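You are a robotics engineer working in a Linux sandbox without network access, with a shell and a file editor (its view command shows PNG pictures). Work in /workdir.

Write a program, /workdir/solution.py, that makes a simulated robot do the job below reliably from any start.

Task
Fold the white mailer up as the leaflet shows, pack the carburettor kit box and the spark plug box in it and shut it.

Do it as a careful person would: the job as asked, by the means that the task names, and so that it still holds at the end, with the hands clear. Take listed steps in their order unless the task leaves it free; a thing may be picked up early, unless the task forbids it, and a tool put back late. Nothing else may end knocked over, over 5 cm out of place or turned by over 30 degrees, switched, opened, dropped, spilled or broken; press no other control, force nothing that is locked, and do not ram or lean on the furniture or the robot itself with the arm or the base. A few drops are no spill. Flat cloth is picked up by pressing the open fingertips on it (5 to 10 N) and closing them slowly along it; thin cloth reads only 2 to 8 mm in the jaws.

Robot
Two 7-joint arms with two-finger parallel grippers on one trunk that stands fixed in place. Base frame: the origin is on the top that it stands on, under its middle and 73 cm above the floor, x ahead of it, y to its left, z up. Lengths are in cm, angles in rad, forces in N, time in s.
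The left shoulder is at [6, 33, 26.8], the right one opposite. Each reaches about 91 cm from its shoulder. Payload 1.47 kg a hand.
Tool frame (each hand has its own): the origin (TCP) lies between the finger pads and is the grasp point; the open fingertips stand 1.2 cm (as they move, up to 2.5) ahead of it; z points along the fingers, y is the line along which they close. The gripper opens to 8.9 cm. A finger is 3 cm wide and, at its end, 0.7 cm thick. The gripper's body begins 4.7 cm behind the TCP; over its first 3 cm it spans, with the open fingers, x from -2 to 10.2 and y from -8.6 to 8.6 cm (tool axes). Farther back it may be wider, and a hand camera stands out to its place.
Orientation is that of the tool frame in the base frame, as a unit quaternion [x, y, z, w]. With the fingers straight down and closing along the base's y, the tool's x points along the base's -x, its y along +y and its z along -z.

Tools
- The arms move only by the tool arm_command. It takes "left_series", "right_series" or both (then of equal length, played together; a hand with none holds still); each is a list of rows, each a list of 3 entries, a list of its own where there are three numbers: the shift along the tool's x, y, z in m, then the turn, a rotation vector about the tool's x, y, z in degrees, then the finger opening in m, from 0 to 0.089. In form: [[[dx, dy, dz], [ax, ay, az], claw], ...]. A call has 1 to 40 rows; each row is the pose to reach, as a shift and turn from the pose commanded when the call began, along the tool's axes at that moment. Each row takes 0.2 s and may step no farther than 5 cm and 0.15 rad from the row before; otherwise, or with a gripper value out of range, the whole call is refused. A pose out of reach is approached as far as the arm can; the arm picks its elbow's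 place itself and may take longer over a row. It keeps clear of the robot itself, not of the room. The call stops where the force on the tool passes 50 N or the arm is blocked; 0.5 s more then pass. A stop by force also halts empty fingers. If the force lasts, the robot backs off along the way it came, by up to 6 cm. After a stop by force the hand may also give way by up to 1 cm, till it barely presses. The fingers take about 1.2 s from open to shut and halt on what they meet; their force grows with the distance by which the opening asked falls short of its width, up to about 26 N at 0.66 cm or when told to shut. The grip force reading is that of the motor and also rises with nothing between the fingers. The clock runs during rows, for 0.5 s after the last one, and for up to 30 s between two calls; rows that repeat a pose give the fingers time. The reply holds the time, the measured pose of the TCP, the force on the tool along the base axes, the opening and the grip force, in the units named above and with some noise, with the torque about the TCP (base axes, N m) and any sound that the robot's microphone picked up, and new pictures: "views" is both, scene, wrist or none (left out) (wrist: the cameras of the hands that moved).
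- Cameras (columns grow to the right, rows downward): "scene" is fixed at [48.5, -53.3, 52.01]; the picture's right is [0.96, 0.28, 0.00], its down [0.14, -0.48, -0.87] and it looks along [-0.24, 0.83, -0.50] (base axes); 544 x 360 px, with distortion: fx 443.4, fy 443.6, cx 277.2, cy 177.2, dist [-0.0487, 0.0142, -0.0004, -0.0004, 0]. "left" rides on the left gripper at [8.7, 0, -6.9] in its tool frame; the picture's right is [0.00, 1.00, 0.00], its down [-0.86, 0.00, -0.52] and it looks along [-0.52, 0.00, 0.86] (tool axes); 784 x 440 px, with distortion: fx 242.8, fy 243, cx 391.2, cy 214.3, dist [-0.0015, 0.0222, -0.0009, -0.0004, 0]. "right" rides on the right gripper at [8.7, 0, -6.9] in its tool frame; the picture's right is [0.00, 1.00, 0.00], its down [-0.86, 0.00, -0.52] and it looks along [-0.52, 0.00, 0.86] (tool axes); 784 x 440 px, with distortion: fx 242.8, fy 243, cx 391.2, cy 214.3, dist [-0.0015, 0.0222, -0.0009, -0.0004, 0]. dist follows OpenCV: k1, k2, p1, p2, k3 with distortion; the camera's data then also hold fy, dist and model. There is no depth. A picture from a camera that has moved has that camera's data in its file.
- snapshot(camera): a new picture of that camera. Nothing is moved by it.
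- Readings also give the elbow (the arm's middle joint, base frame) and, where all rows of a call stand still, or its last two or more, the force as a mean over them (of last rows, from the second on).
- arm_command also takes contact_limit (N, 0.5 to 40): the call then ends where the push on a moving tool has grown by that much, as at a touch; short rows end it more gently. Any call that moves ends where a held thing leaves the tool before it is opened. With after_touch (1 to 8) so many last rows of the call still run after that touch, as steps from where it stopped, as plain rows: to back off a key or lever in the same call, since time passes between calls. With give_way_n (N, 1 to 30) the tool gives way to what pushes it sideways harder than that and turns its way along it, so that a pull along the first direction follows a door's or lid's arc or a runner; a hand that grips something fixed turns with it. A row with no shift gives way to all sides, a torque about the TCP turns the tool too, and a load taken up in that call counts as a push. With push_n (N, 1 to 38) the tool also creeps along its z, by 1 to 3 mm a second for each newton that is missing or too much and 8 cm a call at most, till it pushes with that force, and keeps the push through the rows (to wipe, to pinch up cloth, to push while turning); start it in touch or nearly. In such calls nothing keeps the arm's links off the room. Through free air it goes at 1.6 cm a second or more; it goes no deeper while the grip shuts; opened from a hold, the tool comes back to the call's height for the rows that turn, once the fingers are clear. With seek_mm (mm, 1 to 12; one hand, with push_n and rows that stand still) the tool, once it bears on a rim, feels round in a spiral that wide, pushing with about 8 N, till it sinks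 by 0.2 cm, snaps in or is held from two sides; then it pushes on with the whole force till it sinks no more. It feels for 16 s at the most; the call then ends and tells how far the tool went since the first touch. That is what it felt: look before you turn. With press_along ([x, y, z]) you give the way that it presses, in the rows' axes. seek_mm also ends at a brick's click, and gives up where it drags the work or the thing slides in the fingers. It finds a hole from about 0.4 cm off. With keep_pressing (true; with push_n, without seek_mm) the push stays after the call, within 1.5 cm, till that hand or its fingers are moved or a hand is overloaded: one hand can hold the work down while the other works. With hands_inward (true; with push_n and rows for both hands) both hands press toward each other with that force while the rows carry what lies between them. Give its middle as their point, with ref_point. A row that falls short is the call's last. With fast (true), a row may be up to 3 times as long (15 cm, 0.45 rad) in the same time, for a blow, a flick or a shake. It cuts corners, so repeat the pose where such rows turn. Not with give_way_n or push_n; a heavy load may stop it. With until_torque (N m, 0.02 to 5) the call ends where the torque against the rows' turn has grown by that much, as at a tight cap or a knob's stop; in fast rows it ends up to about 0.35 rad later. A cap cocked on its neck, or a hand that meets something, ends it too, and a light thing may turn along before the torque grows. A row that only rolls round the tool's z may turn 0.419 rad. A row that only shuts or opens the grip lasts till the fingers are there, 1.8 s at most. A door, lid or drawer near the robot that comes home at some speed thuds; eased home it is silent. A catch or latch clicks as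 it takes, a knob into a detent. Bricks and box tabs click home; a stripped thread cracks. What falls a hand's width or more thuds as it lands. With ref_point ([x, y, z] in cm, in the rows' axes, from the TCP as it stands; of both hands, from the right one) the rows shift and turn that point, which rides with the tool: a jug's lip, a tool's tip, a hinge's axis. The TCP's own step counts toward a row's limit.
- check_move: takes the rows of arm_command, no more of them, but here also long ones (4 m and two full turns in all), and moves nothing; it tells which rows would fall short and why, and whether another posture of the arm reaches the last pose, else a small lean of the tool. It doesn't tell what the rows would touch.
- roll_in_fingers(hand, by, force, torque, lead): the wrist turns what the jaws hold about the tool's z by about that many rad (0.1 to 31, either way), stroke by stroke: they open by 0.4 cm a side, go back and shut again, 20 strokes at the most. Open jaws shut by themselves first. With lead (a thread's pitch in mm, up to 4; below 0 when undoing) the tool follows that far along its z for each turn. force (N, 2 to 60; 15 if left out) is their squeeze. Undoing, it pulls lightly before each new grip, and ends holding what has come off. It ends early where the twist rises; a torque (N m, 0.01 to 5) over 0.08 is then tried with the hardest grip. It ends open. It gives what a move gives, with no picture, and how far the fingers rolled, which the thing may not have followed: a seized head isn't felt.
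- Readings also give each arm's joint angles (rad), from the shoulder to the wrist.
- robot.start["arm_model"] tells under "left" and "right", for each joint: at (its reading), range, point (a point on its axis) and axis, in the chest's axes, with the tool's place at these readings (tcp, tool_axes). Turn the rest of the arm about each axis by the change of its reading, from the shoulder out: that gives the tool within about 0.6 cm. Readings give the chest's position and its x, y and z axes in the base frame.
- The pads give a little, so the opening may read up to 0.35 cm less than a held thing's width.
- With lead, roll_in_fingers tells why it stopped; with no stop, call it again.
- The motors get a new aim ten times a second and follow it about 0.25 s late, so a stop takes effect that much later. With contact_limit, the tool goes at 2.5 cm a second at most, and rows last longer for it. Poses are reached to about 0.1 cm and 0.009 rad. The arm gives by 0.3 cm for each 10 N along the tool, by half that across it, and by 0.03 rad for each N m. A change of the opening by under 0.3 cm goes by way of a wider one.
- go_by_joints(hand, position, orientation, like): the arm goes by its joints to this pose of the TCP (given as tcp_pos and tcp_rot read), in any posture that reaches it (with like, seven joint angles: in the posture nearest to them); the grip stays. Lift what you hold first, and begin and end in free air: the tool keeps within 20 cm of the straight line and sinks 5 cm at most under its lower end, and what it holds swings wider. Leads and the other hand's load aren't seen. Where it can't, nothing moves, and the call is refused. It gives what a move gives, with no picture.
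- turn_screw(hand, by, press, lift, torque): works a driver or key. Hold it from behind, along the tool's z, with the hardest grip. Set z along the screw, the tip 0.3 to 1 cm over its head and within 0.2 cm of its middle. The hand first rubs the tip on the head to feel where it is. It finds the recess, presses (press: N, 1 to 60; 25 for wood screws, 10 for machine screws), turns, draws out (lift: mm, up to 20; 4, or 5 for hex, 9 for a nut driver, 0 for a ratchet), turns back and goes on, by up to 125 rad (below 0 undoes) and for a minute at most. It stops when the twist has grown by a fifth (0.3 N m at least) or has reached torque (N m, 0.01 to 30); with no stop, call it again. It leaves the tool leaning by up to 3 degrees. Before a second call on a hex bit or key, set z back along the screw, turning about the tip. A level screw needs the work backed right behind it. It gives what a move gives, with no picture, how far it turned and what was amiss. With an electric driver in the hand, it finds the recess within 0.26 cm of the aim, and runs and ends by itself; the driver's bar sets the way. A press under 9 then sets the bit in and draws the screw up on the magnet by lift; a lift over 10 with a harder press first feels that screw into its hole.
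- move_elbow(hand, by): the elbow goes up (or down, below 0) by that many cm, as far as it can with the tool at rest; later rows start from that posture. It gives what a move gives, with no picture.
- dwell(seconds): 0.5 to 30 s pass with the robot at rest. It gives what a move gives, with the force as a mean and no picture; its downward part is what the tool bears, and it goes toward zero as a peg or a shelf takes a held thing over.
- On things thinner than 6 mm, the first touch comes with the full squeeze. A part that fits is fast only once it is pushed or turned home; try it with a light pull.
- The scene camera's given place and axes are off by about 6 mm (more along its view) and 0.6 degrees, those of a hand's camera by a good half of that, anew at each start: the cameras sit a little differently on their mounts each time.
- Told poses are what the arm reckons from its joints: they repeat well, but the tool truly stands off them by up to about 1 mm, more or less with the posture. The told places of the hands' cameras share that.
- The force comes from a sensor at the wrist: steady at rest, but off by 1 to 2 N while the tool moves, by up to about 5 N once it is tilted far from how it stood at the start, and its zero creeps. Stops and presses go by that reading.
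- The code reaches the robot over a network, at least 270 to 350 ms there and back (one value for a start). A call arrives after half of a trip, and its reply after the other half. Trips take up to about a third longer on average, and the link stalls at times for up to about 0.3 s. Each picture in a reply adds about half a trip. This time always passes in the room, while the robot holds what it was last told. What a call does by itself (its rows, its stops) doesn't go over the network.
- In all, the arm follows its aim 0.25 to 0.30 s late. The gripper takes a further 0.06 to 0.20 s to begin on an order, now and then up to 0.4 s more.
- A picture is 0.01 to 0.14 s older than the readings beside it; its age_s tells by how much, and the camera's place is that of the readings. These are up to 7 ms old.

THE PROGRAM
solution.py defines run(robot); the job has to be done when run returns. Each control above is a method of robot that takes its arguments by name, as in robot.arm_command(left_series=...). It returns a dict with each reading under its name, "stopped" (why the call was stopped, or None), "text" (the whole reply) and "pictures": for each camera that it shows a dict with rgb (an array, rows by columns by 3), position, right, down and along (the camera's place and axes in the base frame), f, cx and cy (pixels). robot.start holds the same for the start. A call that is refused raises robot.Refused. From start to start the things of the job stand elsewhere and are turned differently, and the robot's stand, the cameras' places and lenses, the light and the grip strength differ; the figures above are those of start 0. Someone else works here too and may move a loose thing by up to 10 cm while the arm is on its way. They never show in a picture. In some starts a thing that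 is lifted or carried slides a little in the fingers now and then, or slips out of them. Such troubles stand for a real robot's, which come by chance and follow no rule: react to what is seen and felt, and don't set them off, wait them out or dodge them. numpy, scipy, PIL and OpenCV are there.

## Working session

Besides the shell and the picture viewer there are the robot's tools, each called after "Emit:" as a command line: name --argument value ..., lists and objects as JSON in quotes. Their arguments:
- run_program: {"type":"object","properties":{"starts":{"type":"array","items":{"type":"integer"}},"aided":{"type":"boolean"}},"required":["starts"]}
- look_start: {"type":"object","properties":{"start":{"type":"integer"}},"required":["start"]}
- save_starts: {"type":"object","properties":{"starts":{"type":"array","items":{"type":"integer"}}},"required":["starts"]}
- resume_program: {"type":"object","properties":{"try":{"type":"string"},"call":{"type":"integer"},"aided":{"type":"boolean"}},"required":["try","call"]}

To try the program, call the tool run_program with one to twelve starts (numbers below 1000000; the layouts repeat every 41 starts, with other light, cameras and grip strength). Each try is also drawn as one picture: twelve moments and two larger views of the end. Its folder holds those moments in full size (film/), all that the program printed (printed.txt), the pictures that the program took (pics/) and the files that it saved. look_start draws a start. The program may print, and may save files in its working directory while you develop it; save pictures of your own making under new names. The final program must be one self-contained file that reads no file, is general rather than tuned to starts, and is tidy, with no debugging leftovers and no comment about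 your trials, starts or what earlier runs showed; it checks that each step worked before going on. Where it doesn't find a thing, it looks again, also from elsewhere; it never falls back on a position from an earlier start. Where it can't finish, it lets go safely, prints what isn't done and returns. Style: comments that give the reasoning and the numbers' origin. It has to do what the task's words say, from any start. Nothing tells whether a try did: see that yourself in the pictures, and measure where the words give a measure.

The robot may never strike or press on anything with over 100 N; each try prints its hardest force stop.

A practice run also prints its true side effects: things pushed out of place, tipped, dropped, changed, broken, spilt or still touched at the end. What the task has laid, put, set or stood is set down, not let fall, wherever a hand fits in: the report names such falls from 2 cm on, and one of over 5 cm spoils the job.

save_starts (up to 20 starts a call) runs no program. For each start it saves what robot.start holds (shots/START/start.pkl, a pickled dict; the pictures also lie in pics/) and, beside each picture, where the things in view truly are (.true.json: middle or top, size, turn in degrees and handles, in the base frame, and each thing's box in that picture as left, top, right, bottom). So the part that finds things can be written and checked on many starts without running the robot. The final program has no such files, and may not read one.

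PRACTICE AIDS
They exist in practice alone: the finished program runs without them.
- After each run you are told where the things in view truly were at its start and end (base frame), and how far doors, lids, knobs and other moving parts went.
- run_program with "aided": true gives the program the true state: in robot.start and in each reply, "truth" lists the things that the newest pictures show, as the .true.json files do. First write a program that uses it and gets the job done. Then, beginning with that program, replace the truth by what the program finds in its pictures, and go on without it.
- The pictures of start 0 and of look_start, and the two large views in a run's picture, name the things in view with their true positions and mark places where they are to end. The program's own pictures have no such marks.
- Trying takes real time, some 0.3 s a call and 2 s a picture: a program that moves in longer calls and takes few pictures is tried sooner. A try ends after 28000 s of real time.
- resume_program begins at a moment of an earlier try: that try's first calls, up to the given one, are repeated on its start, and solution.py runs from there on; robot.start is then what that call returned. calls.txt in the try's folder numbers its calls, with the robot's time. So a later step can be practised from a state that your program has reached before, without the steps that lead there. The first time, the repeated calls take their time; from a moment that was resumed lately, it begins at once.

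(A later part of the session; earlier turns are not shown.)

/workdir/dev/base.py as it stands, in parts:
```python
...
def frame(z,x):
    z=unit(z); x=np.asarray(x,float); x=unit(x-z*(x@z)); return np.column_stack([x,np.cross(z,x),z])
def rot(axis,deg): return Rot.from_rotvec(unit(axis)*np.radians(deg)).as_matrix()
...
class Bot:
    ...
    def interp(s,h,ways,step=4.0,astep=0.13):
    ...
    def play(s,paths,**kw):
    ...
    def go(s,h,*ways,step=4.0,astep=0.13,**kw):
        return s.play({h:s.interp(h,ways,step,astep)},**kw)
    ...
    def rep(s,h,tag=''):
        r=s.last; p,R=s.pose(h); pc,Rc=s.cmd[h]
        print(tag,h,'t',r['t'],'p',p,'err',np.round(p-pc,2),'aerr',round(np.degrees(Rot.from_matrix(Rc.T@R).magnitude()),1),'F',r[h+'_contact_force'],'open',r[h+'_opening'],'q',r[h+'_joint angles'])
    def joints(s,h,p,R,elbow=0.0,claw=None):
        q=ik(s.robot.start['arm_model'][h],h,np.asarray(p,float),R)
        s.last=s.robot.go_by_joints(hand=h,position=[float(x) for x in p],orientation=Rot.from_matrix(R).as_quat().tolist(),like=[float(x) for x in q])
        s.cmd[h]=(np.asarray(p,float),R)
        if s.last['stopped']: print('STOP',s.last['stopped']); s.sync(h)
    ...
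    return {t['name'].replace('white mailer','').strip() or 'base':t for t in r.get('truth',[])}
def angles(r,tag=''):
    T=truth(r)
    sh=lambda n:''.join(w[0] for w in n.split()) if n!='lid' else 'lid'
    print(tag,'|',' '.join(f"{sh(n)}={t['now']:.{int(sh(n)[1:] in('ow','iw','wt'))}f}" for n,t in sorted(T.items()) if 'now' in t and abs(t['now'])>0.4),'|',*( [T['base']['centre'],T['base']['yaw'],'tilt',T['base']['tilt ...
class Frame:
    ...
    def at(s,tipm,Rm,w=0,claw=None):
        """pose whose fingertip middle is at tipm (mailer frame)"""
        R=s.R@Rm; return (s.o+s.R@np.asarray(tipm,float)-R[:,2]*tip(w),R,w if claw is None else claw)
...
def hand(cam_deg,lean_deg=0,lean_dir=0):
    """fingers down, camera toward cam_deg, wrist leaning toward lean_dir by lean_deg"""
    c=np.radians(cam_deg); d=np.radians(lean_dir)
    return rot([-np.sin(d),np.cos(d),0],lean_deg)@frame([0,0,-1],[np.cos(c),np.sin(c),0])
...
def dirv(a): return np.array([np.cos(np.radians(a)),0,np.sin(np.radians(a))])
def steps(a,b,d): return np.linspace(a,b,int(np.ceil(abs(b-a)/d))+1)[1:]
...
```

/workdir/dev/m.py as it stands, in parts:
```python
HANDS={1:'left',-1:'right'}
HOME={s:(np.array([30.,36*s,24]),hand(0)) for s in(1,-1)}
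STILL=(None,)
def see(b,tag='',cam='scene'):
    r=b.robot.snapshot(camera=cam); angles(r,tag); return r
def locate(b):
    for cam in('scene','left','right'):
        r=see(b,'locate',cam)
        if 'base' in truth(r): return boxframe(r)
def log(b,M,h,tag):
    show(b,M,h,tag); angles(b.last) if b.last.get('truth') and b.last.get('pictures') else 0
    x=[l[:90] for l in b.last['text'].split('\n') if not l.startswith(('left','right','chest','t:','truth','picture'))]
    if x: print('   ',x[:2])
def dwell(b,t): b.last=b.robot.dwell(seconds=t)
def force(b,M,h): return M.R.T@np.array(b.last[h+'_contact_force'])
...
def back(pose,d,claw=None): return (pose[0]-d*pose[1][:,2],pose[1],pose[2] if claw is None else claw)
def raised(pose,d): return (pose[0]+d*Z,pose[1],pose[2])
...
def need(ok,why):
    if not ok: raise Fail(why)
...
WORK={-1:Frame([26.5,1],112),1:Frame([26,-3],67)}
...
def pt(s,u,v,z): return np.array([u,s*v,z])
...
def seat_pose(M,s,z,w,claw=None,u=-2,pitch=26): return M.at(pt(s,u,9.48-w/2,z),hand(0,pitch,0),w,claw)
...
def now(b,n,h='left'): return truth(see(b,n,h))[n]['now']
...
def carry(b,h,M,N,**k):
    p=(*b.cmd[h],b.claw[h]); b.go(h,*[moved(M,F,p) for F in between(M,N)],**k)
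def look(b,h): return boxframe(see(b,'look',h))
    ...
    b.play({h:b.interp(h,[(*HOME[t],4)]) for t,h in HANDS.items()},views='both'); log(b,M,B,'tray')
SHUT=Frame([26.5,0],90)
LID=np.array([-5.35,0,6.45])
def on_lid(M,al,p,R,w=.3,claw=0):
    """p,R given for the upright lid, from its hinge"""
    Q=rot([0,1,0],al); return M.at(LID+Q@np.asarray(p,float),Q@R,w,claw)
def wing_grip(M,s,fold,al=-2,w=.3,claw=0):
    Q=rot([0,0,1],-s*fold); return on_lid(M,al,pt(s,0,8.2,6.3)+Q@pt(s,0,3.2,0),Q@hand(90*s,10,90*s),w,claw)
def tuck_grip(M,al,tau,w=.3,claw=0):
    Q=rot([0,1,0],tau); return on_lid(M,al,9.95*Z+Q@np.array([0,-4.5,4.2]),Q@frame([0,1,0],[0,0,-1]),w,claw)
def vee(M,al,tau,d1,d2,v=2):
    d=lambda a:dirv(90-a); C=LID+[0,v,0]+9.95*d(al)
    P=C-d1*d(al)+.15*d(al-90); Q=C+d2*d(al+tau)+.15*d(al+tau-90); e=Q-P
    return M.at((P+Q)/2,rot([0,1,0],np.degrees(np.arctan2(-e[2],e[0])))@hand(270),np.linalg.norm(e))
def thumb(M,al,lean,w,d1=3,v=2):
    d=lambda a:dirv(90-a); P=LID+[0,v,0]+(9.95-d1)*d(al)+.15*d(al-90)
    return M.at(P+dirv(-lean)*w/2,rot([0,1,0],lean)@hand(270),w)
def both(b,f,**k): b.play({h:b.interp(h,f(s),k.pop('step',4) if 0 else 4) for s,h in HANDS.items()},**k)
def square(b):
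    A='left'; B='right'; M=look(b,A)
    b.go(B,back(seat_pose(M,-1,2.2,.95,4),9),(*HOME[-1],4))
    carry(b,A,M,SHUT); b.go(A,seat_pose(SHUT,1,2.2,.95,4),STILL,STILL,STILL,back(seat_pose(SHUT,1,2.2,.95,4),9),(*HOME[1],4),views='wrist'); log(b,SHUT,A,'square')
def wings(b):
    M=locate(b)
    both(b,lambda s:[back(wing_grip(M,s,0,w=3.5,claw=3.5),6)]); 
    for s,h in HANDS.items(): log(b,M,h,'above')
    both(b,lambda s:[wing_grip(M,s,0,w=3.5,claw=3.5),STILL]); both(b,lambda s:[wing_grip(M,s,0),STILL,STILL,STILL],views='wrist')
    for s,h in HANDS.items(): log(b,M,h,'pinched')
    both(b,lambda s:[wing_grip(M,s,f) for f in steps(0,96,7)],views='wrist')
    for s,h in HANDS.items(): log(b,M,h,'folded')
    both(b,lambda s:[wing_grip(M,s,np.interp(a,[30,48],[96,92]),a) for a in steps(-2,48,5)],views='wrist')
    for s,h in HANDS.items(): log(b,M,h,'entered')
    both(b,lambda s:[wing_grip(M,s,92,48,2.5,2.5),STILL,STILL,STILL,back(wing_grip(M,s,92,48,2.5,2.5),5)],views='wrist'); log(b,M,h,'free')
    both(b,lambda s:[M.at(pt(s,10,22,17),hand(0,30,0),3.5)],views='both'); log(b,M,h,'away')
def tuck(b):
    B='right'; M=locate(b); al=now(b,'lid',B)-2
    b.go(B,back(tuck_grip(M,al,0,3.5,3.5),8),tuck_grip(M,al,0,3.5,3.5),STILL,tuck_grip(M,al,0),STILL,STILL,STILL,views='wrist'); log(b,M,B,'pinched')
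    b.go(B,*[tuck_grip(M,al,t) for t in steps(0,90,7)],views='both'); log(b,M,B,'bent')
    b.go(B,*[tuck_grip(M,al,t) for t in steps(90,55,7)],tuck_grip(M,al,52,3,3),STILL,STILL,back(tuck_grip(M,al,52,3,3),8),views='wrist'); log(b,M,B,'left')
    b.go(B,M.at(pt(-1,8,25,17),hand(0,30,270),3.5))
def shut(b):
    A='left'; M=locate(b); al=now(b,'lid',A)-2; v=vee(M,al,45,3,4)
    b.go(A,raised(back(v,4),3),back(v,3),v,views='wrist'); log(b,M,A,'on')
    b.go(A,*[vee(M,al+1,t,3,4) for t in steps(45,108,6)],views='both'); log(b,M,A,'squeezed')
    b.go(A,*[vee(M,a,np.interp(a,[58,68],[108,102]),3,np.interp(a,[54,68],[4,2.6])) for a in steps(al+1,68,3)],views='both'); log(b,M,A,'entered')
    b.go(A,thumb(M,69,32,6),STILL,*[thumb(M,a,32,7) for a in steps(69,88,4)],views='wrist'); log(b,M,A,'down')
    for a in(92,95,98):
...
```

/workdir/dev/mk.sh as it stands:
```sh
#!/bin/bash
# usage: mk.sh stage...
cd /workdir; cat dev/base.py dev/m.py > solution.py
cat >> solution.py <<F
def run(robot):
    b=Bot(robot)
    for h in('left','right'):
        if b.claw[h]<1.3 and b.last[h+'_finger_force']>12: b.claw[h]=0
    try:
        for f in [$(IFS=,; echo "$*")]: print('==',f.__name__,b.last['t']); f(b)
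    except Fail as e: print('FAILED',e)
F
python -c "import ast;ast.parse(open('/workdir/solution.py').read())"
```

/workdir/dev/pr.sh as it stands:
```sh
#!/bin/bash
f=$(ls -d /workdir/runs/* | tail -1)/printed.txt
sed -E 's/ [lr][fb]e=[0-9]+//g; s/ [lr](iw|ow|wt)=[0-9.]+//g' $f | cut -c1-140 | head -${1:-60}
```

```bash
cd /workdir
python - <<'E'
s=open('dev/m.py').read()
s=s[:s.index('def wing_grip')]+'''def wing_grip(M,s,fold,al=-2,w=.3,claw=0):
    Q=rot([0,0,1],-s*fold); return on_lid(M,al,pt(s,0,8.2,6.4)+Q@pt(s,0,3.5,0),Q@hand(90*s,3,90*s),w,claw)
def tuck_grip(M,al,tau,w=.3,claw=0):
    Q=rot([0,1,0],tau); return on_lid(M,al,9.95*Z+Q@np.array([0,-4.8,4.2]),Q@frame([0,1,0],[0,0,-1]),w,claw)
def vee(M,al,tau,d1,d2,v=3):
    d=lambda a:dirv(90-a); C=LID+[0,v,0]+9.95*d(al)
    P=C-d1*d(al)+.15*d(al-90); Q=C+d2*d(al+tau)+.15*d(al+tau-90); e=Q-P
    return M.at((P+Q)/2,rot([0,1,0],np.degrees(np.arctan2(-e[2],e[0])))@hand(90),np.linalg.norm(e))
def thumb(M,al,lean,w,d1=3,v=3):
    d=lambda a:dirv(90-a); P=LID+[0,v,0]+(9.95-d1)*d(al)+.15*d(al-90)
    return M.at(P+dirv(-lean)*w/2,rot([0,1,0],lean)@hand(90),w)
def both(b,f,**k): b.play({h:b.interp(h,f(s)) for s,h in HANDS.items()},**k)
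def square(b):
    A='left'; B='right'; M=look(b,A)
    b.go(B,back(seat_pose(M,-1,2.2,.95,4),9),(*HOME[-1],4))
    carry(b,A,M,SHUT); b.go(A,seat_pose(SHUT,1,2.2,.95,4),STILL,STILL,STILL,back(seat_pose(SHUT,1,2.2,.95,4),9),(*HOME[1],4),views='wrist'); log(b,SHUT,A,'square')
def pack(b):
    M=SHUT
    for h,c,yaw,w,lean,off,v in(('left',(17.3,37.9),-52,4.8,32,-1.5,1.6),('right',(25.9,-34.3),-84,2.4,20,-1,-3.8)):
        F=Frame(c,yaw+90); H=hand(0,lean,0); z=.25+1.5*np.sin(np.radians(lean))
        b.joints(h,*HOME[1 if h=='left' else -1])
        b.go(h,F.at([off,0,10],H,w+2.5),STILL,STILL); f0=b.last[h+'_contact_force'][2]
        b.go(h,F.at([off,0,z],H,w+2.5),STILL,F.at([off,0,z],H,w,w-.8),STILL,STILL,STILL,F.at([off,0,10],H,w,w-.8),STILL,STILL,views='wrist'); log(b,F,h,f'lifted {f0}'); b.rep(h)
        G=lambda z,c=w-.8:M.at([-.5+off,v,z],H,w,c)
        b.go(h,raised(M.at([6,v*3,10],H,w,w-.8),0),G(10),G(z+1),STILL,G(z+.3),STILL,STILL,views='wrist'); log(b,M,h,'set')
        b.go(h,G(z+.3,w+.8),STILL,STILL,back(G(z+.3,w+.8),11),(*HOME[1 if h=='left' else -1],3.5),views='wrist'); log(b,M,h,'packed')
def wings(b):
    M=locate(b)
    for s,h in HANDS.items(): b.joints(h,*HOME[s])
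    both(b,lambda s:[back(wing_grip(M,s,0,w=3.5,claw=3.5),6),wing_grip(M,s,0,w=3.5,claw=3.5),STILL]); both(b,lambda s:[wing_grip(M,s,0),STILL,STILL,STILL])
    for s,h in HANDS.items(): log(b,M,h,'pinched'); b.rep(h)
    both(b,lambda s:[wing_grip(M,s,f) for f in steps(0,96,7)]+[wing_grip(M,s,np.interp(a,[30,46],[96,92]),a) for a in steps(-2,46,5)],views='wrist')
    for s,h in HANDS.items(): log(b,M,h,'entered')
def tuck(b):
    A='left'; B='right'; M=SHUT; al=46; free=lambda s:wing_grip(M,s,91,al,1.6,1.6)
    b.go(B,free(-1),STILL,STILL,STILL,back(free(-1),5),M.at(pt(-1,9,18,15),hand(0,45,0),3.5),back(tuck_grip(M,al,0,3.5,3.5),9),tuck_grip(M,al,0,3.5,3.5),STILL,tuck_grip(M,al,0),STILL,STILL,STILL,views='wrist'); log(b,M,B,'pinched'); b.rep(B)
    b.go(A,free(1),STILL,STILL,STILL,back(free(1),5),M.at([9,18,15],hand(0,45,0),5),M.at([4,12,21],hand(90,10,0),5.5),views='wrist'); log(b,M,A,'free')
    b.go(B,*[tuck_grip(M,al,t) for t in steps(0,90,7)],views='both'); log(b,M,B,'bent'); b.rep(B)
    v=vee(M,al,90,3,4); b.go(A,back(v,4),v,STILL,views='wrist'); log(b,M,A,'vee')
    p=tuck_grip(M,al,90,1.3,1.3); b.go(B,p,STILL,STILL,back(p,9),M.at(pt(-1,8,25,17),hand(0,30,270),3.5),views='wrist'); log(b,M,A,'B gone')
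def shut(b):
    A='left'; M=SHUT; al=46
    b.go(A,*[vee(M,al+1,t,3,4) for t in steps(90,110,5)],views='wrist'); log(b,M,A,'squeezed')
    b.go(A,*[vee(M,a,np.interp(a,[58,68],[110,102]),3,np.interp(a,[54,68],[4,2.6])) for a in steps(al+1,68,3)],views='wrist'); log(b,M,A,'entered')
    need(now(b,'tuck flap',A)>90,'tuck')
    b.go(A,thumb(M,69,32,6),STILL,*[thumb(M,a,32,7) for a in steps(69,85,4)],views='wrist'); log(b,M,A,'down')
    for a in(90,93,96):
        b.go(A,thumb(M,a,32,7),STILL,STILL,views='wrist'); log(b,M,A,a)
        if force(b,M,A)[2]>8: break
    b.go(A,raised(thumb(M,90,32,7),8),views='both'); log(b,M,A,'off'); dwell(b,10); see(b,'later','left')
'''
open('dev/m.py','w').write(s)
E
dev/mk.sh pack wings tuck shut
```

```text
(no output)
```

Emit:
resume_program --try "048_start31" --call 102 --aided true

```text
start 31: the program ran to its end; ended at 371 s after 24 calls; force stops 0; side effects: mailer flap is still touched; picture: runs/050_start31/film.png
truly, at the start (base frame, cm): white mailer middle [23.3, 5.2, 0.2], turned 119.0 degrees; carburettor kit box middle [17.3, 37.9, 0.9], turned -52.0 degrees; white mailer inside top [23.0, 5.0, 0.3], turned 119.0 degrees; spark plug box middle [25.9, -34.3, 1.1], turned -84.0 degrees; white mailer left front ear middle [35.9, -0.7, 0.2], turned to -0.0 degrees (shut 90.0, open 0.0); white mailer left inner wall middle [32.8, -11.7, 0.2], turned to -0.0 degrees (shut 90.0, open 0.0); white mailer left wall top middle [31.1, -8.8, 0.2], turned to -0.0 degrees (shut 90.0, open 0.0); blue t-shirt middle [-3.3, 65.3, 4.8], its own corners (two of the hem, then the upper outer ends) [[-12.7, 64.4, 0.8], [-2.2, 67.2, 0.6], [-11.3, 52.4, 1.6], [-10.2, 71.2, 0.5]], the middle of its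 top edge [7.7, 62.0, 0.9], 12% lying open; white mailer left outer wall middle [29.4, -5.7, 0.2], turned to -0.0 degrees (shut 90.0, open 0.0); washing basket middle [-2.5, 63.0, 4.3], turned 90.0 degrees; white mailer front wall middle [30.5, 9.2, 0.2], turned to 0.0 degrees (shut 90.0, open 0.0); white mailer left back ear middle [21.7, -8.6, 0.2], turned to 0.0 degrees (shut 90.0, open 0.0); white mailer back wall middle [16.1, 1.1, 0.2], turned to -0.0 degrees (shut 90.0, open 0.0); white mailer left lid wing middle [14.1, -12.0, 0.2], turned to 0.0 degrees (shut 90.0, open 0.0); white mailer right front ear middle [24.9, 19.0, 0.2], turned to -0.0 degrees (shut 90.0, open 0.0)
truly, at the end (base frame, cm): white mailer middle [15.9, -9.6, 4.5], turned 86.0 degrees; carburettor kit box middle [17.3, 37.9, 0.9], turned -52.0 degrees; spark plug box middle [28.5, -4.1, 1.1], turned -4.0 degrees; white mailer right lid wing middle [24.8, -0.6, 11.1], turned to 52.2 degrees (shut 90.0, open 0.0); white mailer tuck flap middle [31.4, -10.8, 13.3], turned to 19.1 degrees (shut 90.0, open 0.0); white mailer left lid wing middle [23.3, -19.8, 11.1], turned to 50.7 degrees (shut 90.0, open 0.0); white mailer right wall top middle [22.0, -1.0, 7.7], turned to 91.6 degrees (shut 90.0, open 0.0); white mailer lid middle [23.8, -10.2, 12.9], turned to 19.1 degrees (shut 90.0, open 0.0); white mailer left wall top middle [20.7, -19.0, 7.7], turned to 92.7 degrees (shut 90.0, open 0.0); white mailer right outer wall middle [19.4, -0.5, 6.1], turned to 89.6 degrees (shut 90.0, open 0.0); white mailer right front ear middle [21.0, -0.9, 3.4], turned to 89.4 degrees (shut 90.0, open 0.0); white mailer left front ear middle [19.7, -18.9, 3.4], turned to 89.4 degrees (shut 90.0,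 open 0.0); white mailer left inner wall middle [18.1, -18.4, 6.1], turned to 86.7 degrees (shut 90.0, open 0.0); white mailer left outer wall middle [18.0, -19.1, 6.1], turned to 89.6 degrees (shut 90.0, open 0.0); white mailer front wall middle [21.4, -10.0, 1.4], turned to 84.2 degrees (shut 90.0, open 0.0); white mailer back wall middle [16.1, -9.6, 10.5], turned to 91.2 degrees (shut 90.0, open 0.0)
truly, parts that move: white mailer left front ear turns from 90 (shut) to 0 (open) degrees: -0 at the start, -0 to 89.4 on the way, 89.4 at the end; white mailer left inner wall turns from 90 (shut) to 0 (open) degrees: -0 at the start, -0 to 86.7 on the way, 86.7 at the end; white mailer left wall top turns from 90 (shut) to 0 (open) degrees: -0 at the start, -0 to 92.8 on the way, 92.7 at the end; white mailer left outer wall turns from 90 (shut) to 0 (open) degrees: -0 at the start, -0 to 89.6 on the way, 89.6 at the end; white mailer front wall turns from 90 (shut) to 0 (open) degrees: 0 at the start, 0 to 84.4 on the way, 84.2 at the end; white mailer left back ear turns from 90 (shut) to 0 (open) degrees: 0 at the start, 0 to 89.4 on the way, 89.4 at the end; white mailer back wall turns from 90 (shut) to 0 (open) degrees: -0 at the start, -0 to 91.2 on the way, 91.2 at the end; white mailer left lid wing turns from 90 (shut) to 0 (open) degrees: 0 at the start, -0.1 to 91.8 on the way, 50.7 at the end
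43, 1.723]
pinched right t 334.3 tip [ -5.61 -11.64  12.82] F [0.3 0.4 0.1] w 0.27 
 right t 334.3 p [ 20.91 -12.26  15.26] err [-0.03  0.07 -0.03] aerr 0.2 F [0.3, 0.4, 0.1] open 0.27 q [-0.127, -1.312, 0.96, 2.82, 0.963, 1.464, 1.702]
entered left t 340.1 tip [1.72 8.1  8.38] F [-0.7 -1.3  0.2] w 0.27 
 | lfe=89 liw=86.6 llw=92 low=89.6 lwt=92.7 lid=44 rfe=89 riw=87.7 rlw=92 row=89.6 rwt=91.7 | [26.2, -0.5, 0.2] 90.0 tilt 0
entered right t 340.1 tip [ 1.69 -8.06  8.41] F [-2.3  1.9  1.3] w 0.27 
 | lfe=89 liw=86.6 llw=92 low=89.6 lwt=92.7 lid=44 rfe=89 riw=87.7 rlw=92 row=89.6 rwt=91.7 | [26.2, -0.5, 0.2] 90.0 tilt 0
== tuck 340.1
pinched right t 349.3 tip [ 4.8  -4.79 16.23] F [-3.9  1.5 -1.2] w 0.3 
 | bw=91 fw=84 liw=86.6 llw=88 lwt=92.7 lid=44 rfe=89 riw=87.7 rlw=92 row=89.6 rwt=91.7 | [26.3, -0.5, 0.2] 90.0 tilt 0
 right t 349.3 p [31.29 -7.23 16.23] err [-0.04  0.01 -0.05] aerr 0.3 F [-3.9, 1.5, -1.2] open 0.3 q [-0.813, 0.171, 0.85, 2.808, 1.576, 1.44, 1.019]
free left t 354.8 tip [ 3.97 12.01 20.91] F [-0.2 -0.2 -0.1] w 5.43 
 | bw=91 fw=84 liw=86.6 llw=88 low=89.6 lwt=92.7 lid=44 rfe=89 rlw=88 row=89.5 rwt=91.7 tf=1 | [26.4, -0.4, 0.2] 90.0 tilt 0
bent right t 358.5 tip [ 4.68 -4.74 10.26] F [-3.9  1.5 -1. ] w 0.3 
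 | bw=91 fw=84 liw=86.7 llw=82 low=89.5 lwt=92.7 lid=24 rfe=89 rlw=82 row=89.5 rwt=91.7 tf=5 | [13.4, -0.5, 16.5] 90.0 tilt 106
    ['heard: thud']
 right t 358.5 p [31.17 -7.18 10.27] err [-0.05  0.06 -0.07] aerr 0.3 F [-3.9, 1.5, -1.0] open 0.3 q [-0.737, 0.531, 0.728, 2.719, 1.48, 1.227, 2.41]
vee left t 360.9 tip [ 2.08  3.04 11.48] F [-3.1  4.3 12.1] w 5.43 
 | bw=91 fw=84 liw=86.7 llw=71 low=89.5 lwt=92.7 lid=22 rbe=90 rlw=81 row=89.5 rwt=91.6 tf=42 | [14.7, -0.6, 5.8] 88.0 tilt 70
SHORT right [-2.5  7.6 -6.8]
B gone left t 364.3 tip [ 2.12  3.02 10.98] F [-0.1 -0.3 -0.2] w 5.21 
 | bw=91 fw=84 llw=51 low=89.6 lwt=92.7 lid=19 rbe=90 rlw=52 row=89.6 rwt=91.6 tf=19 | [15.9, -9.6, 4.5] 86.0 tilt 60
== shut 364.3
squeezed left t 366.8 tip [ 1.65  3.04 10.41] F [ 0.1 -0.3 -0.1] w 4.33 
 | bw=91 fw=84 llw=51 low=89.6 lwt=92.7 lid=19 rlw=52 row=89.6 rwt=91.6 tf=19 | [15.9, -9.6, 4.5] 86.0 tilt 60
entered left t 369.8 tip [2.76 3.   8.47] F [ 0.4 -0.4  0. ] w 3.76 
 | bw=91 fw=84 lfe=89 liw=86.7 llw=51 low=89.6 lwt=92.7 lid=19 rlw=52 row=89.6 rwt=91.6 tf=19 | [15.9, -9.6, 4.5] 86.0 tilt 60
tuck flap | fw=84 lfe=89 liw=86.7 llw=51 low=89.6 lwt=92.7 lid=19 rfe=89 rlw=52 row=89.6 rwt=91.6 tf=19 | [15.9, -9.6, 4.5] 86.0 tilt 60
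FAILED tuck
```

```bash
cd /workdir; dev/pr.sh 44
```

```text
== pack 290.2
SHORT left [ 0.5  0.1 -1.8]
lifted -0.6 left t 295.4 tip [-1.    0.41  8.67] F [-0.   0.3 -0.4] w 7.33 
 | bw=88 fw=84 | [26.5, 0.0, 0.2] 90.0 tilt 0
 left t 295.4 p [17.58 38.25 10.18] err [0. 0. 0.] aerr 0.0 F [0.2, 0.2, -0.4] open 7.33 q [0.113, -0.838, 0.105, 3.093, -0.276, 1.312, -0.5
set left t 300.3 tip [-2.27  1.55  1.27] F [ 0.5 -0.6  0.4] w 4.03 
 | bw=88 fw=84 | [26.5, 0.0, 0.2] 90.0 tilt 0
packed left t 305.1 tip [ 3.37 36.02 21.55] F [-0.3 -0.1 -0.1] w 3.53 
 | llw=1 | [26.5, 0.0, 0.2] 90.0 tilt 0
lifted -0.1 right t 314.7 tip [-1.050e+00  1.000e-02  1.001e+01] F [-1.  -0.4 -0.4] w 2.39 
 | llw=1 | [26.5, 0.0, 0.2] 90.0 tilt 0
 right t 314.7 p [ 25.89 -34.1   12.35] err [0.01 0.05 0.01] aerr 0.1 F [-0.5, 1.0, -0.4] open 2.39 q [-0.438, -0.771, 0.065, 2.981, 0.386, 
set right t 320.2 tip [-1.49 -3.75  1.1 ] F [-0.9  1.6  1.6] w 2.39 
 | bw=88 fw=84 llw=1 | [26.5, 0.0, 0.2] 90.0 tilt 0
packed right t 324.6 tip [  3.4  -35.98  21.56] F [0.4 0.  0.1] w 3.5 
 | llw=1 | [26.6, -0.5, 0.2] 90.0 tilt 0
== wings 324.6
locate | llw=1 | [26.6, -0.5, 0.2] 90.0 tilt 0
pinched left t 334.3 tip [-5.6  11.76 12.8 ] F [ 0.1  0.4 -0.1] w 0.27 
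 left t 334.3 p [20.92 11.39 15.24] err [-0.02  0.06 -0.05] aerr 0.1 F [0.1, 0.4, -0.1] open 0.27 q [-0.124, -1.283, 0.976, 2.801, 0.969, 1.
pinched right t 334.3 tip [ -5.61 -11.64  12.82] F [0.3 0.4 0.1] w 0.27 
 right t 334.3 p [ 20.91 -12.26  15.26] err [-0.03  0.07 -0.03] aerr 0.2 F [0.3, 0.4, 0.1] open 0.27 q [-0.127, -1.312, 0.96, 2.82, 0.963, 1
entered left t 340.1 tip [1.72 8.1  8.38] F [-0.7 -1.3  0.2] w 0.27 
 | llw=92 lid=44 rlw=92 | [26.2, -0.5, 0.2] 90.0 tilt 0
entered right t 340.1 tip [ 1.69 -8.06  8.41] F [-2.3  1.9  1.3] w 0.27 
 | llw=92 lid=44 rlw=92 | [26.2, -0.5, 0.2] 90.0 tilt 0
== tuck 340.1
pinched right t 349.3 tip [ 4.8  -4.79 16.23] F [-3.9  1.5 -1.2] w 0.3 
 | bw=91 fw=84 llw=88 lid=44 rlw=92 | [26.3, -0.5, 0.2] 90.0 tilt 0
 right t 349.3 p [31.29 -7.23 16.23] err [-0.04  0.01 -0.05] aerr 0.3 F [-3.9, 1.5, -1.2] open 0.3 q [-0.813, 0.171, 0.85, 2.808, 1.576, 1.4
free left t 354.8 tip [ 3.97 12.01 20.91] F [-0.2 -0.2 -0.1] w 5.43 
 | bw=91 fw=84 llw=88 lid=44 rlw=88 tf=1 | [26.4, -0.4, 0.2] 90.0 tilt 0
bent right t 358.5 tip [ 4.68 -4.74 10.26] F [-3.9  1.5 -1. ] w 0.3 
 | bw=91 fw=84 llw=82 lid=24 rlw=82 tf=5 | [13.4, -0.5, 16.5] 90.0 tilt 106
    ['heard: thud']
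 right t 358.5 p [31.17 -7.18 10.27] err [-0.05  0.06 -0.07] aerr 0.3 F [-3.9, 1.5, -1.0] open 0.3 q [-0.737, 0.531, 0.728, 2.719, 1.48, 1.2
vee left t 360.9 tip [ 2.08  3.04 11.48] F [-3.1  4.3 12.1] w 5.43 
 | bw=91 fw=84 llw=71 lid=22 rlw=81 tf=42 | [14.7, -0.6, 5.8] 88.0 tilt 70
SHORT right [-2.5  7.6 -6.8]
B gone left t 364.3 tip [ 2.12  3.02 10.98] F [-0.1 -0.3 -0.2] w 5.21 
 | bw=91 fw=84 llw=51 lid=19 rlw=52 tf=19 | [15.9, -9.6, 4.5] 86.0 tilt 60
== shut 364.3
squeezed left t 366.8 tip [ 1.65  3.04 10.41] F [ 0.1 -0.3 -0.1] w 4.33 
 | bw=91 fw=84 llw=51 lid=19 rlw=52 tf=19 | [15.9, -9.6, 4.5] 86.0 tilt 60
```

```bash
cd /workdir
python - <<'E'
s=open('dev/m.py').read()
s=s.replace("Q@hand(90*s,3,90*s)","Q@hand(90*s,10,90*s)")
s=s.replace("SHUT=Frame([26.5,0],90)","SHUT=Frame([27,0],90)")
s=s.replace("def vee(M,al,tau,d1,d2,v=3)","def vee(M,al,tau,d1,d2,v=-2.5)").replace("def thumb(M,al,lean,w,d1=3,v=3)","def thumb(M,al,lean,w,d1=3,v=-2.5)").replace("@hand(90),np.linalg.norm(e))","@hand(270),np.linalg.norm(e))").replace("rot([0,1,0],lean)@hand(90),w)","rot([0,1,0],lean)@hand(270),w)")
s=s[:s.index('def wings(b)')]+'''def prefold(b):
    A='left'; B='right'; M=look(b,A); N=WORK[-1]; G=lambda F,w=.95,c=0:seat_pose(F,1,3.2,.95,c,u=2)
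    b.go(A,seat_pose(M,1,2.2,.95,3),STILL,STILL,G(M,c=3),G(M),STILL,STILL,STILL); carry(b,A,M,N); al=-2
    b.joints(B,*HOME[-1])
    b.go(B,back(tuck_grip(N,al,0,3.5,3.5),9),tuck_grip(N,al,0,3.5,3.5),STILL,tuck_grip(N,al,0),STILL,STILL,STILL,views='wrist'); log(b,N,B,'pinched'); b.rep(B)
    b.go(B,*[tuck_grip(N,a,0) for a in steps(al,26,6)],*[tuck_grip(N,26-t/5,t) for t in steps(0,84,7)],views='both'); log(b,N,B,'bent'); b.rep(B)
    p=tuck_grip(N,11,40,3,3); b.go(B,*[tuck_grip(N,11,t) for t in steps(84,40,7)],p,STILL,STILL,back(p,9),(*HOME[-1],3.5),views='wrist'); log(b,N,B,'left')
    carry(b,A,N,SHUT); p=G(SHUT,c=3); b.go(A,p,STILL,STILL,STILL,back(p,8),(*HOME[1],3.5),views='wrist'); log(b,SHUT,A,'square')
def wings(b):
    M=SHUT; a0=11
    for s,h in HANDS.items(): b.joints(h,*HOME[s])
    both(b,lambda s:[back(wing_grip(M,s,0,a0,w=3.5,claw=3.5),6),wing_grip(M,s,0,a0,w=3.5,claw=3.5),STILL]); both(b,lambda s:[wing_grip(M,s,0,a0),STILL,STILL,STILL],views='wrist')
    for s,h in HANDS.items(): log(b,M,h,'pinched'); b.rep(h)
    both(b,lambda s:[wing_grip(M,s,f,a0-f/24) for f in steps(0,96,7)],views='both'); log(b,M,h,'folded')
    both(b,lambda s:[wing_grip(M,s,np.interp(a,[30,46],[96,92]),a) for a in steps(7,46,5)],views='wrist')
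    for s,h in HANDS.items(): log(b,M,h,'entered')
def shut(b):
    A='left'; B='right'; M=SHUT; al=46; free=lambda s:wing_grip(M,s,91,al,1.6,1.6); v=vee(M,al,30,3,4)
    b.go(B,free(-1),STILL,STILL,STILL,back(free(-1),4),M.at(pt(-1,8,17,14),hand(0,45,0),2),M.at([1,-14,22],hand(270),6.5),back(v,4),v,STILL,views='wrist'); log(b,M,B,'vee'); b.rep(B)
    b.go(A,free(1),STILL,STILL,STILL,back(free(1),4),M.at([8,17,14],hand(0,45,0),2),(*HOME[1],2),views='both'); log(b,M,B,'free')
    b.go(B,*[vee(M,al+1,t,3,4) for t in steps(30,70,5)],views='wrist'); log(b,M,B,'70')
    b.go(B,*[vee(M,al+1,t,3,4) for t in steps(70,112,5)],views='wrist'); log(b,M,B,'squeezed')
    need(now(b,'tuck flap',B)>95,'tuck')
    b.go(B,*[vee(M,a,np.interp(a,[58,68],[112,104]),3,np.interp(a,[54,68],[4,2.6])) for a in steps(al+1,68,3)],views='wrist'); log(b,M,B,'entered')
    need(now(b,'tuck flap',B)>90,'tuck')
    b.go(B,thumb(M,69,32,6),STILL,*[thumb(M,a,32,7) for a in steps(69,85,4)],views='wrist'); log(b,M,B,'down')
    for a in(90,93,96):
        b.go(B,thumb(M,a,32,7),STILL,STILL,views='wrist'); log(b,M,B,a)
        if force(b,M,B)[2]>8: break
    b.go(B,raised(thumb(M,90,32,7),8),views='both'); log(b,M,B,'off'); dwell(b,10); see(b,'later',B)
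'''
open('dev/m.py','w').write(s)
s=open('dev/base.py').read()
s=s.replace("if 'now' in t and abs(t['now'])>0.4)","if 'now' in t and abs(t['now'])>0.4 and (SIDES or sh(n)[1:] not in('ow','iw','wt','fe','be')))").replace("def angles(","SIDES=False\ndef angles(")
open('dev/base.py','w').write(s)
E
dev/mk.sh prefold wings shut
```

```text
(no output)
```

Emit:
resume_program --try "048_start31" --call 101 --aided true

```text
start 31: the program ran to its end; ended at 357 s after 20 calls; force stops 0; side effects: mailer flap is still touched; picture: runs/051_start31/film.png
truly, at the start (base frame, cm): white mailer middle [23.3, 5.2, 0.2], turned 119.0 degrees; carburettor kit box middle [17.3, 37.9, 0.9], turned -52.0 degrees; white mailer inside top [23.0, 5.0, 0.3], turned 119.0 degrees; spark plug box middle [25.9, -34.3, 1.1], turned -84.0 degrees; white mailer left front ear middle [35.9, -0.7, 0.2], turned to -0.0 degrees (shut 90.0, open 0.0); white mailer left inner wall middle [32.8, -11.7, 0.2], turned to -0.0 degrees (shut 90.0, open 0.0); white mailer left wall top middle [31.1, -8.8, 0.2], turned to -0.0 degrees (shut 90.0, open 0.0); blue t-shirt middle [-3.3, 65.3, 4.8], its own corners (two of the hem, then the upper outer ends) [[-12.7, 64.4, 0.8], [-2.2, 67.2, 0.6], [-11.3, 52.4, 1.6], [-10.2, 71.2, 0.5]], the middle of its top edge [7.7, 62.0, 0.9], 12% lying open; white mailer left outer wall middle [29.4, -5.7, 0.2], turned to -0.0 degrees (shut 90.0, open 0.0); washing basket middle [-2.5, 63.0, 4.3], turned 90.0 degrees; white mailer front wall middle [30.5, 9.2, 0.2], turned to 0.0 degrees (shut 90.0, open 0.0); white mailer left back ear middle [21.7, -8.6, 0.2], turned to 0.0 degrees (shut 90.0, open 0.0); white mailer back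 wall middle [16.1, 1.1, 0.2], turned to -0.0 degrees (shut 90.0, open 0.0); white mailer left lid wing middle [14.1, -12.0, 0.2], turned to 0.0 degrees (shut 90.0, open 0.0); white mailer right front ear middle [24.9, 19.0, 0.2], turned to -0.0 degrees (shut 90.0, open 0.0)
truly, at the end (base frame, cm): white mailer middle [24.0, 0.1, 0.2], turned 90.0 degrees; carburettor kit box middle [17.3, 37.9, 0.9], turned -52.0 degrees; spark plug box middle [25.9, -34.3, 1.1], turned -84.0 degrees; white mailer tuck flap middle [29.7, 0.1, 10.0], turned to 67.9 degrees (shut 90.0, open 0.0); white mailer lid middle [23.2, 0.1, 9.1], turned to 57.0 degrees (shut 90.0, open 0.0); white mailer left lid wing middle [24.4, -8.1, 7.1], turned to 88.3 degrees (shut 90.0, open 0.0); white mailer front wall middle [29.5, 0.1, 3.3], turned to 84.2 degrees (shut 90.0, open 0.0); white mailer left wall top middle [24.0, -8.9, 6.4], turned to 92.6 degrees (shut 90.0, open 0.0); white mailer left front ear middle [27.2, -8.9, 3.4], turned to 89.4 degrees (shut 90.0, open 0.0); white mailer left inner wall middle [24.0, -8.5, 3.4], turned to 86.7 degrees (shut 90.0, open 0.0); white mailer left outer wall middle [24.0, -9.2, 3.3], turned to 89.6 degrees (shut 90.0, open 0.0); white mailer right lid wing middle [24.4, 8.4, 7.1], turned to 88.3 degrees (shut 90.0, open 0.0); white mailer right wall top middle [24.0, 9.2, 6.5], turned to 90.8 degrees (shut 90.0, open 0.0); white mailer back wall middle [18.9, 0.1, 3.3], turned to 91.2 degrees (shut 90.0, open 0.0); white mailer right front ear middle [27.2, 9.1, 3.4], turned to 89.4 degrees (shut 90.0, open 0.0); white mailer right outer wall middle [24.0, 9.5, 3.3], turned to 89.5 degrees (shut 90.0, open 0.0)
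truly, parts that move: white mailer left front ear turns from 90 (shut) to 0 (open) degrees: -0 at the start, -0 to 89.4 on the way, 89.4 at the end; white mailer left inner wall turns from 90 (shut) to 0 (open) degrees: -0 at the start, -0 to 86.7 on the way, 86.7 at the end; white mailer left wall top turns from 90 (shut) to 0 (open) degrees: -0 at the start, -0 to 92.8 on the way, 92.6 at the end; white mailer left outer wall turns from 90 (shut) to 0 (open) degrees: -0 at the start, -0 to 89.6 on the way, 89.6 at the end; white mailer front wall turns from 90 (shut) to 0 (open) degrees: 0 at the start, 0 to 84.4 on the way, 84.2 at the end; white mailer left back ear turns from 90 (shut) to 0 (open) degrees: 0 at the start, 0 to 89.5 on the way, 89.5 at the end; white mailer back wall turns from 90 (shut) to 0 (open) degrees: -0 at the start, -0 to 91.2 on the way, 91.2 at the end; white mailer left lid wing turns from 90 (shut) to 0 (open) degrees: 0 at the start, -0.2 to 95.9 on the way, 88.3 at the end
2.0 tilt 0
 right t 301.2 p [23.79 -7.87 20.55] err [-0.01  0.04 -0.04] aerr 0.2 F [-4.6, 2.1, -1.3] open 0.27 q [0.026, -0.038, 0.023, 2.786, 1.262, 1.698, 0.34]
bent right t 305.7 tip [ 0.54 -4.77 16.05] F [-1.5  4.7  2.8] w 0.3 
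 | bw=91 fw=84 llw=1 lid=7 tf=85 | [26.4, 1.0, 0.2] 112.0 tilt 0
 right t 305.7 p [29.69 -5.49 16.05] err [0.07 0.06 0.01] aerr 0.3 F [-3.2, 3.8, 2.8] open 0.3 q [0.087, 0.278, 0.035, 2.553, 1.321, 1.641, 1.934]
left right t 313.7 tip [-10.55 -35.6   21.55] F [ 0.2  0.5 -0.1] w 3.5 
 | bw=91 fw=84 lid=7 tf=43 | [26.5, 1.0, 0.2] 112.0 tilt 0
square left t 320.8 tip [ 3.12 35.93 21.57] F [-0.2  0.2  0. ] w 3.46 
 | llw=1 tf=43 | [27.0, 0.0, 0.2] 90.0 tilt 0
== wings 320.8
pinched left t 331.1 tip [-4.11 11.71 12.76] F [ 0.1 -0.8  0.3] w 0.27 
 | bw=91 lid=9 tf=43 | [26.7, 0.0, 0.2] 90.0 tilt 0
 left t 331.1 p [23.35 12.14 15.12] err [0.02 0.02 0.02] aerr 0.1 F [0.1, -0.8, 0.3] open 0.27 q [-0.209, -0.857, 0.826, 2.747, 0.853, 1.328, 1.627]
pinched right t 331.1 tip [ -4.07 -11.68  12.73] F [-0.1  1.   0.4] w 0.27 
 | bw=91 lid=9 tf=43 | [26.7, 0.0, 0.2] 90.0 tilt 0
 right t 331.1 p [ 23.39 -12.11  15.09] err [ 0.06  0.01 -0.01] aerr 0.1 F [-0.1, 1.0, 0.4] open 0.27 q [-0.202, -0.852, 0.822, 2.749, 0.852, 1.319, 1.63]
folded right t 335.2 tip [-1.1  -7.81 12.56] F [ 0.7 -2.2  5.2] w 0.27 
 | llw=96 lid=3 rlw=96 tf=30 | [27.0, 0.1, 0.2] 90.0 tilt 0
entered left t 338.2 tip [1.74 8.11 8.59] F [1.1 0.5 5.4] w 0.27 
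 | fw=84 llw=92 lid=43 rlw=92 tf=32 | [26.8, 0.1, 0.2] 90.0 tilt 0
entered right t 338.2 tip [ 1.74 -8.02  8.61] F [-2.5  1.1  5.9] w 0.27 
 | fw=84 llw=92 lid=43 rlw=92 tf=32 | [26.8, 0.1, 0.2] 90.0 tilt 0
== shut 338.2
vee right t 345.7 tip [ 2.56 -2.45 13.03] F [-0.5 -1.   3. ] w 6.88 
 | bw=91 fw=84 llw=88 lid=43 rlw=92 tf=33 | [26.8, 0.1, 0.2] 90.0 tilt 0
 right t 345.7 p [28.71 -2.45 14.7 ] err [-0.04  0.05  0.09] aerr 0.3 F [-0.5, -1.0, 3.0] open 6.88 q [-0.227, -1.232, 1.367, 2.623, 1.063, 0.929, 1.934]
free right t 350.4 tip [ 2.56 -2.47 12.92] F [ 0.2 -0.7  1.5] w 6.84 
 | bw=91 fw=84 llw=88 lid=42 rlw=88 tf=37 | [27.0, 0.1, 0.2] 91.0 tilt 0
70 right t 353.7 tip [ 2.61 -2.46 11.45] F [1.2 0.6 2.4] w 5.93 
 | bw=91 fw=84 llw=88 lid=46 rlw=88 tf=67 | [26.6, 0.1, 0.2] 90.0 tilt 0
squeezed right t 356.5 tip [ 1.57 -2.41 10.51] F [-0.1  0.7  1.6] w 4.14 
 | bw=91 fw=84 llw=88 lid=57 rlw=88 tf=68 | [24.0, 0.1, 0.2] 90.0 tilt 0
tuck flap | bw=91 fw=84 llw=88 lid=57 rlw=88 tf=68 | [24.0, 0.1, 0.2] 90.0 tilt 0
FAILED tuck
```

```bash
cd /workdir; tail -8 runs/051_start31/calls.txt
python - <<'E'
s=open('dev/m.py').read()
s=s[:s.index('def shut(b)')]+'''LID2=np.array([-5.1,0,6.45])
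def vee(M,al,tau,d1,d2,v=1,side=20):
    d=lambda a:dirv(90-a); C=LID2+[0,v,0]+9.95*d(al)
    P=C-d1*d(al)+.15*d(al-90); Q=C+d2*d(al+tau)+.15*d(al+tau-90); e=Q-P
    return back(M.at((P+Q)/2,rot([0,1,0],np.degrees(np.arctan2(-e[2],e[0])))@hand(270,side,270),np.linalg.norm(e)),1.5*np.sin(np.radians(side)))
def thumb(M,al,lean,w,d1=2.5,v=1,side=20):
    d=lambda a:dirv(90-a); P=LID2+[0,v,0]+(9.95-d1)*d(al)+.15*d(al-90)
    return back(M.at(P+dirv(-lean)*w/2,rot([0,1,0],lean)@hand(270,side,270),w),1.5*np.sin(np.radians(side)))
def stop_pose(M,u,v=2,z=4.5): return M.at([u,v,z],rot([0,1,0],-8)@hand(90,18,90))
def take(b):
    A='left'; B='right'; M=SHUT; al=46; free=lambda s:wing_grip(M,s,91,al,1.6,1.6); v=vee(M,al-1,32,2.5,4.5,-1.5)
    b.go(B,free(-1),STILL,STILL,STILL,back(free(-1),4),M.at(pt(-1,8,17,14),hand(0,45,0),2),M.at([1,-14,20],hand(270,20,270),6.5),back(v,4),v,STILL,views='wrist'); log(b,M,B,'vee'); b.rep(B)
    b.go(A,free(1),STILL,STILL,STILL,back(free(1),4),M.at([8,17,14],hand(0,45,0),2),(*HOME[1],0),views='wrist'); log(b,M,B,'free')
    b.go(B,*[vee(M,al,t,2.5,4.5,np.interp(t,[32,60],[-1.5,0])) for t in steps(32,60,5)],views='wrist'); log(b,M,B,'60')
def shut(b):
    A='left'; B='right'; M=SHUT; al=46; V=lambda a,t,d2=4.5:vee(M,a,t,2.5,d2,0)
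    b.go(A,M.at([-2,18,14],hand(60,10,90)),stop_pose(M,-8,12,9),stop_pose(M,-8),stop_pose(M,-6.5),STILL,views='both'); log(b,M,A,'backstop'); b.rep(A); b.rep(B)
    b.go(B,*[V(al,t) for t in steps(60,90,5)],views='wrist'); log(b,M,B,'90'); log(b,M,A,'')
    b.go(B,*[V(al+1,t) for t in steps(90,114,5)],views='wrist'); log(b,M,B,'squeezed'); log(b,M,A,'')
    need(now(b,'tuck flap',B)>95,'tuck')
    b.go(B,*[V(a,np.interp(a,[58,68],[114,106]),np.interp(a,[52,68],[4.5,2.6])) for a in steps(al+1,68,3)],views='wrist'); log(b,M,B,'entered')
    need(now(b,'tuck flap',B)>90,'tuck')
    T=lambda a,w=7:thumb(M,a,35,w,v=0)
    b.go(B,T(69,6),STILL,*[T(a) for a in steps(69,85,4)],views='wrist'); log(b,M,B,'down')
    for a in(90,93,96):
        b.go(B,T(a),STILL,STILL,views='wrist'); log(b,M,B,a)
        if force(b,M,B)[2]>8: break
    b.go(B,raised(T(90),8),views='both'); log(b,M,B,'off'); b.go(A,stop_pose(M,-8),stop_pose(M,-8,12,9)); dwell(b,10); see(b,'later',B)
'''
open('dev/m.py','w').write(s)
E
dev/mk.sh take shut
```

```text
114 331.1 s arm_command
115 335.2 s arm_command
116 338.2 s arm_command
117 345.7 s arm_command
118 350.4 s arm_command
119 353.7 s arm_command
120 356.5 s arm_command
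121 357.1 s snapshot
```

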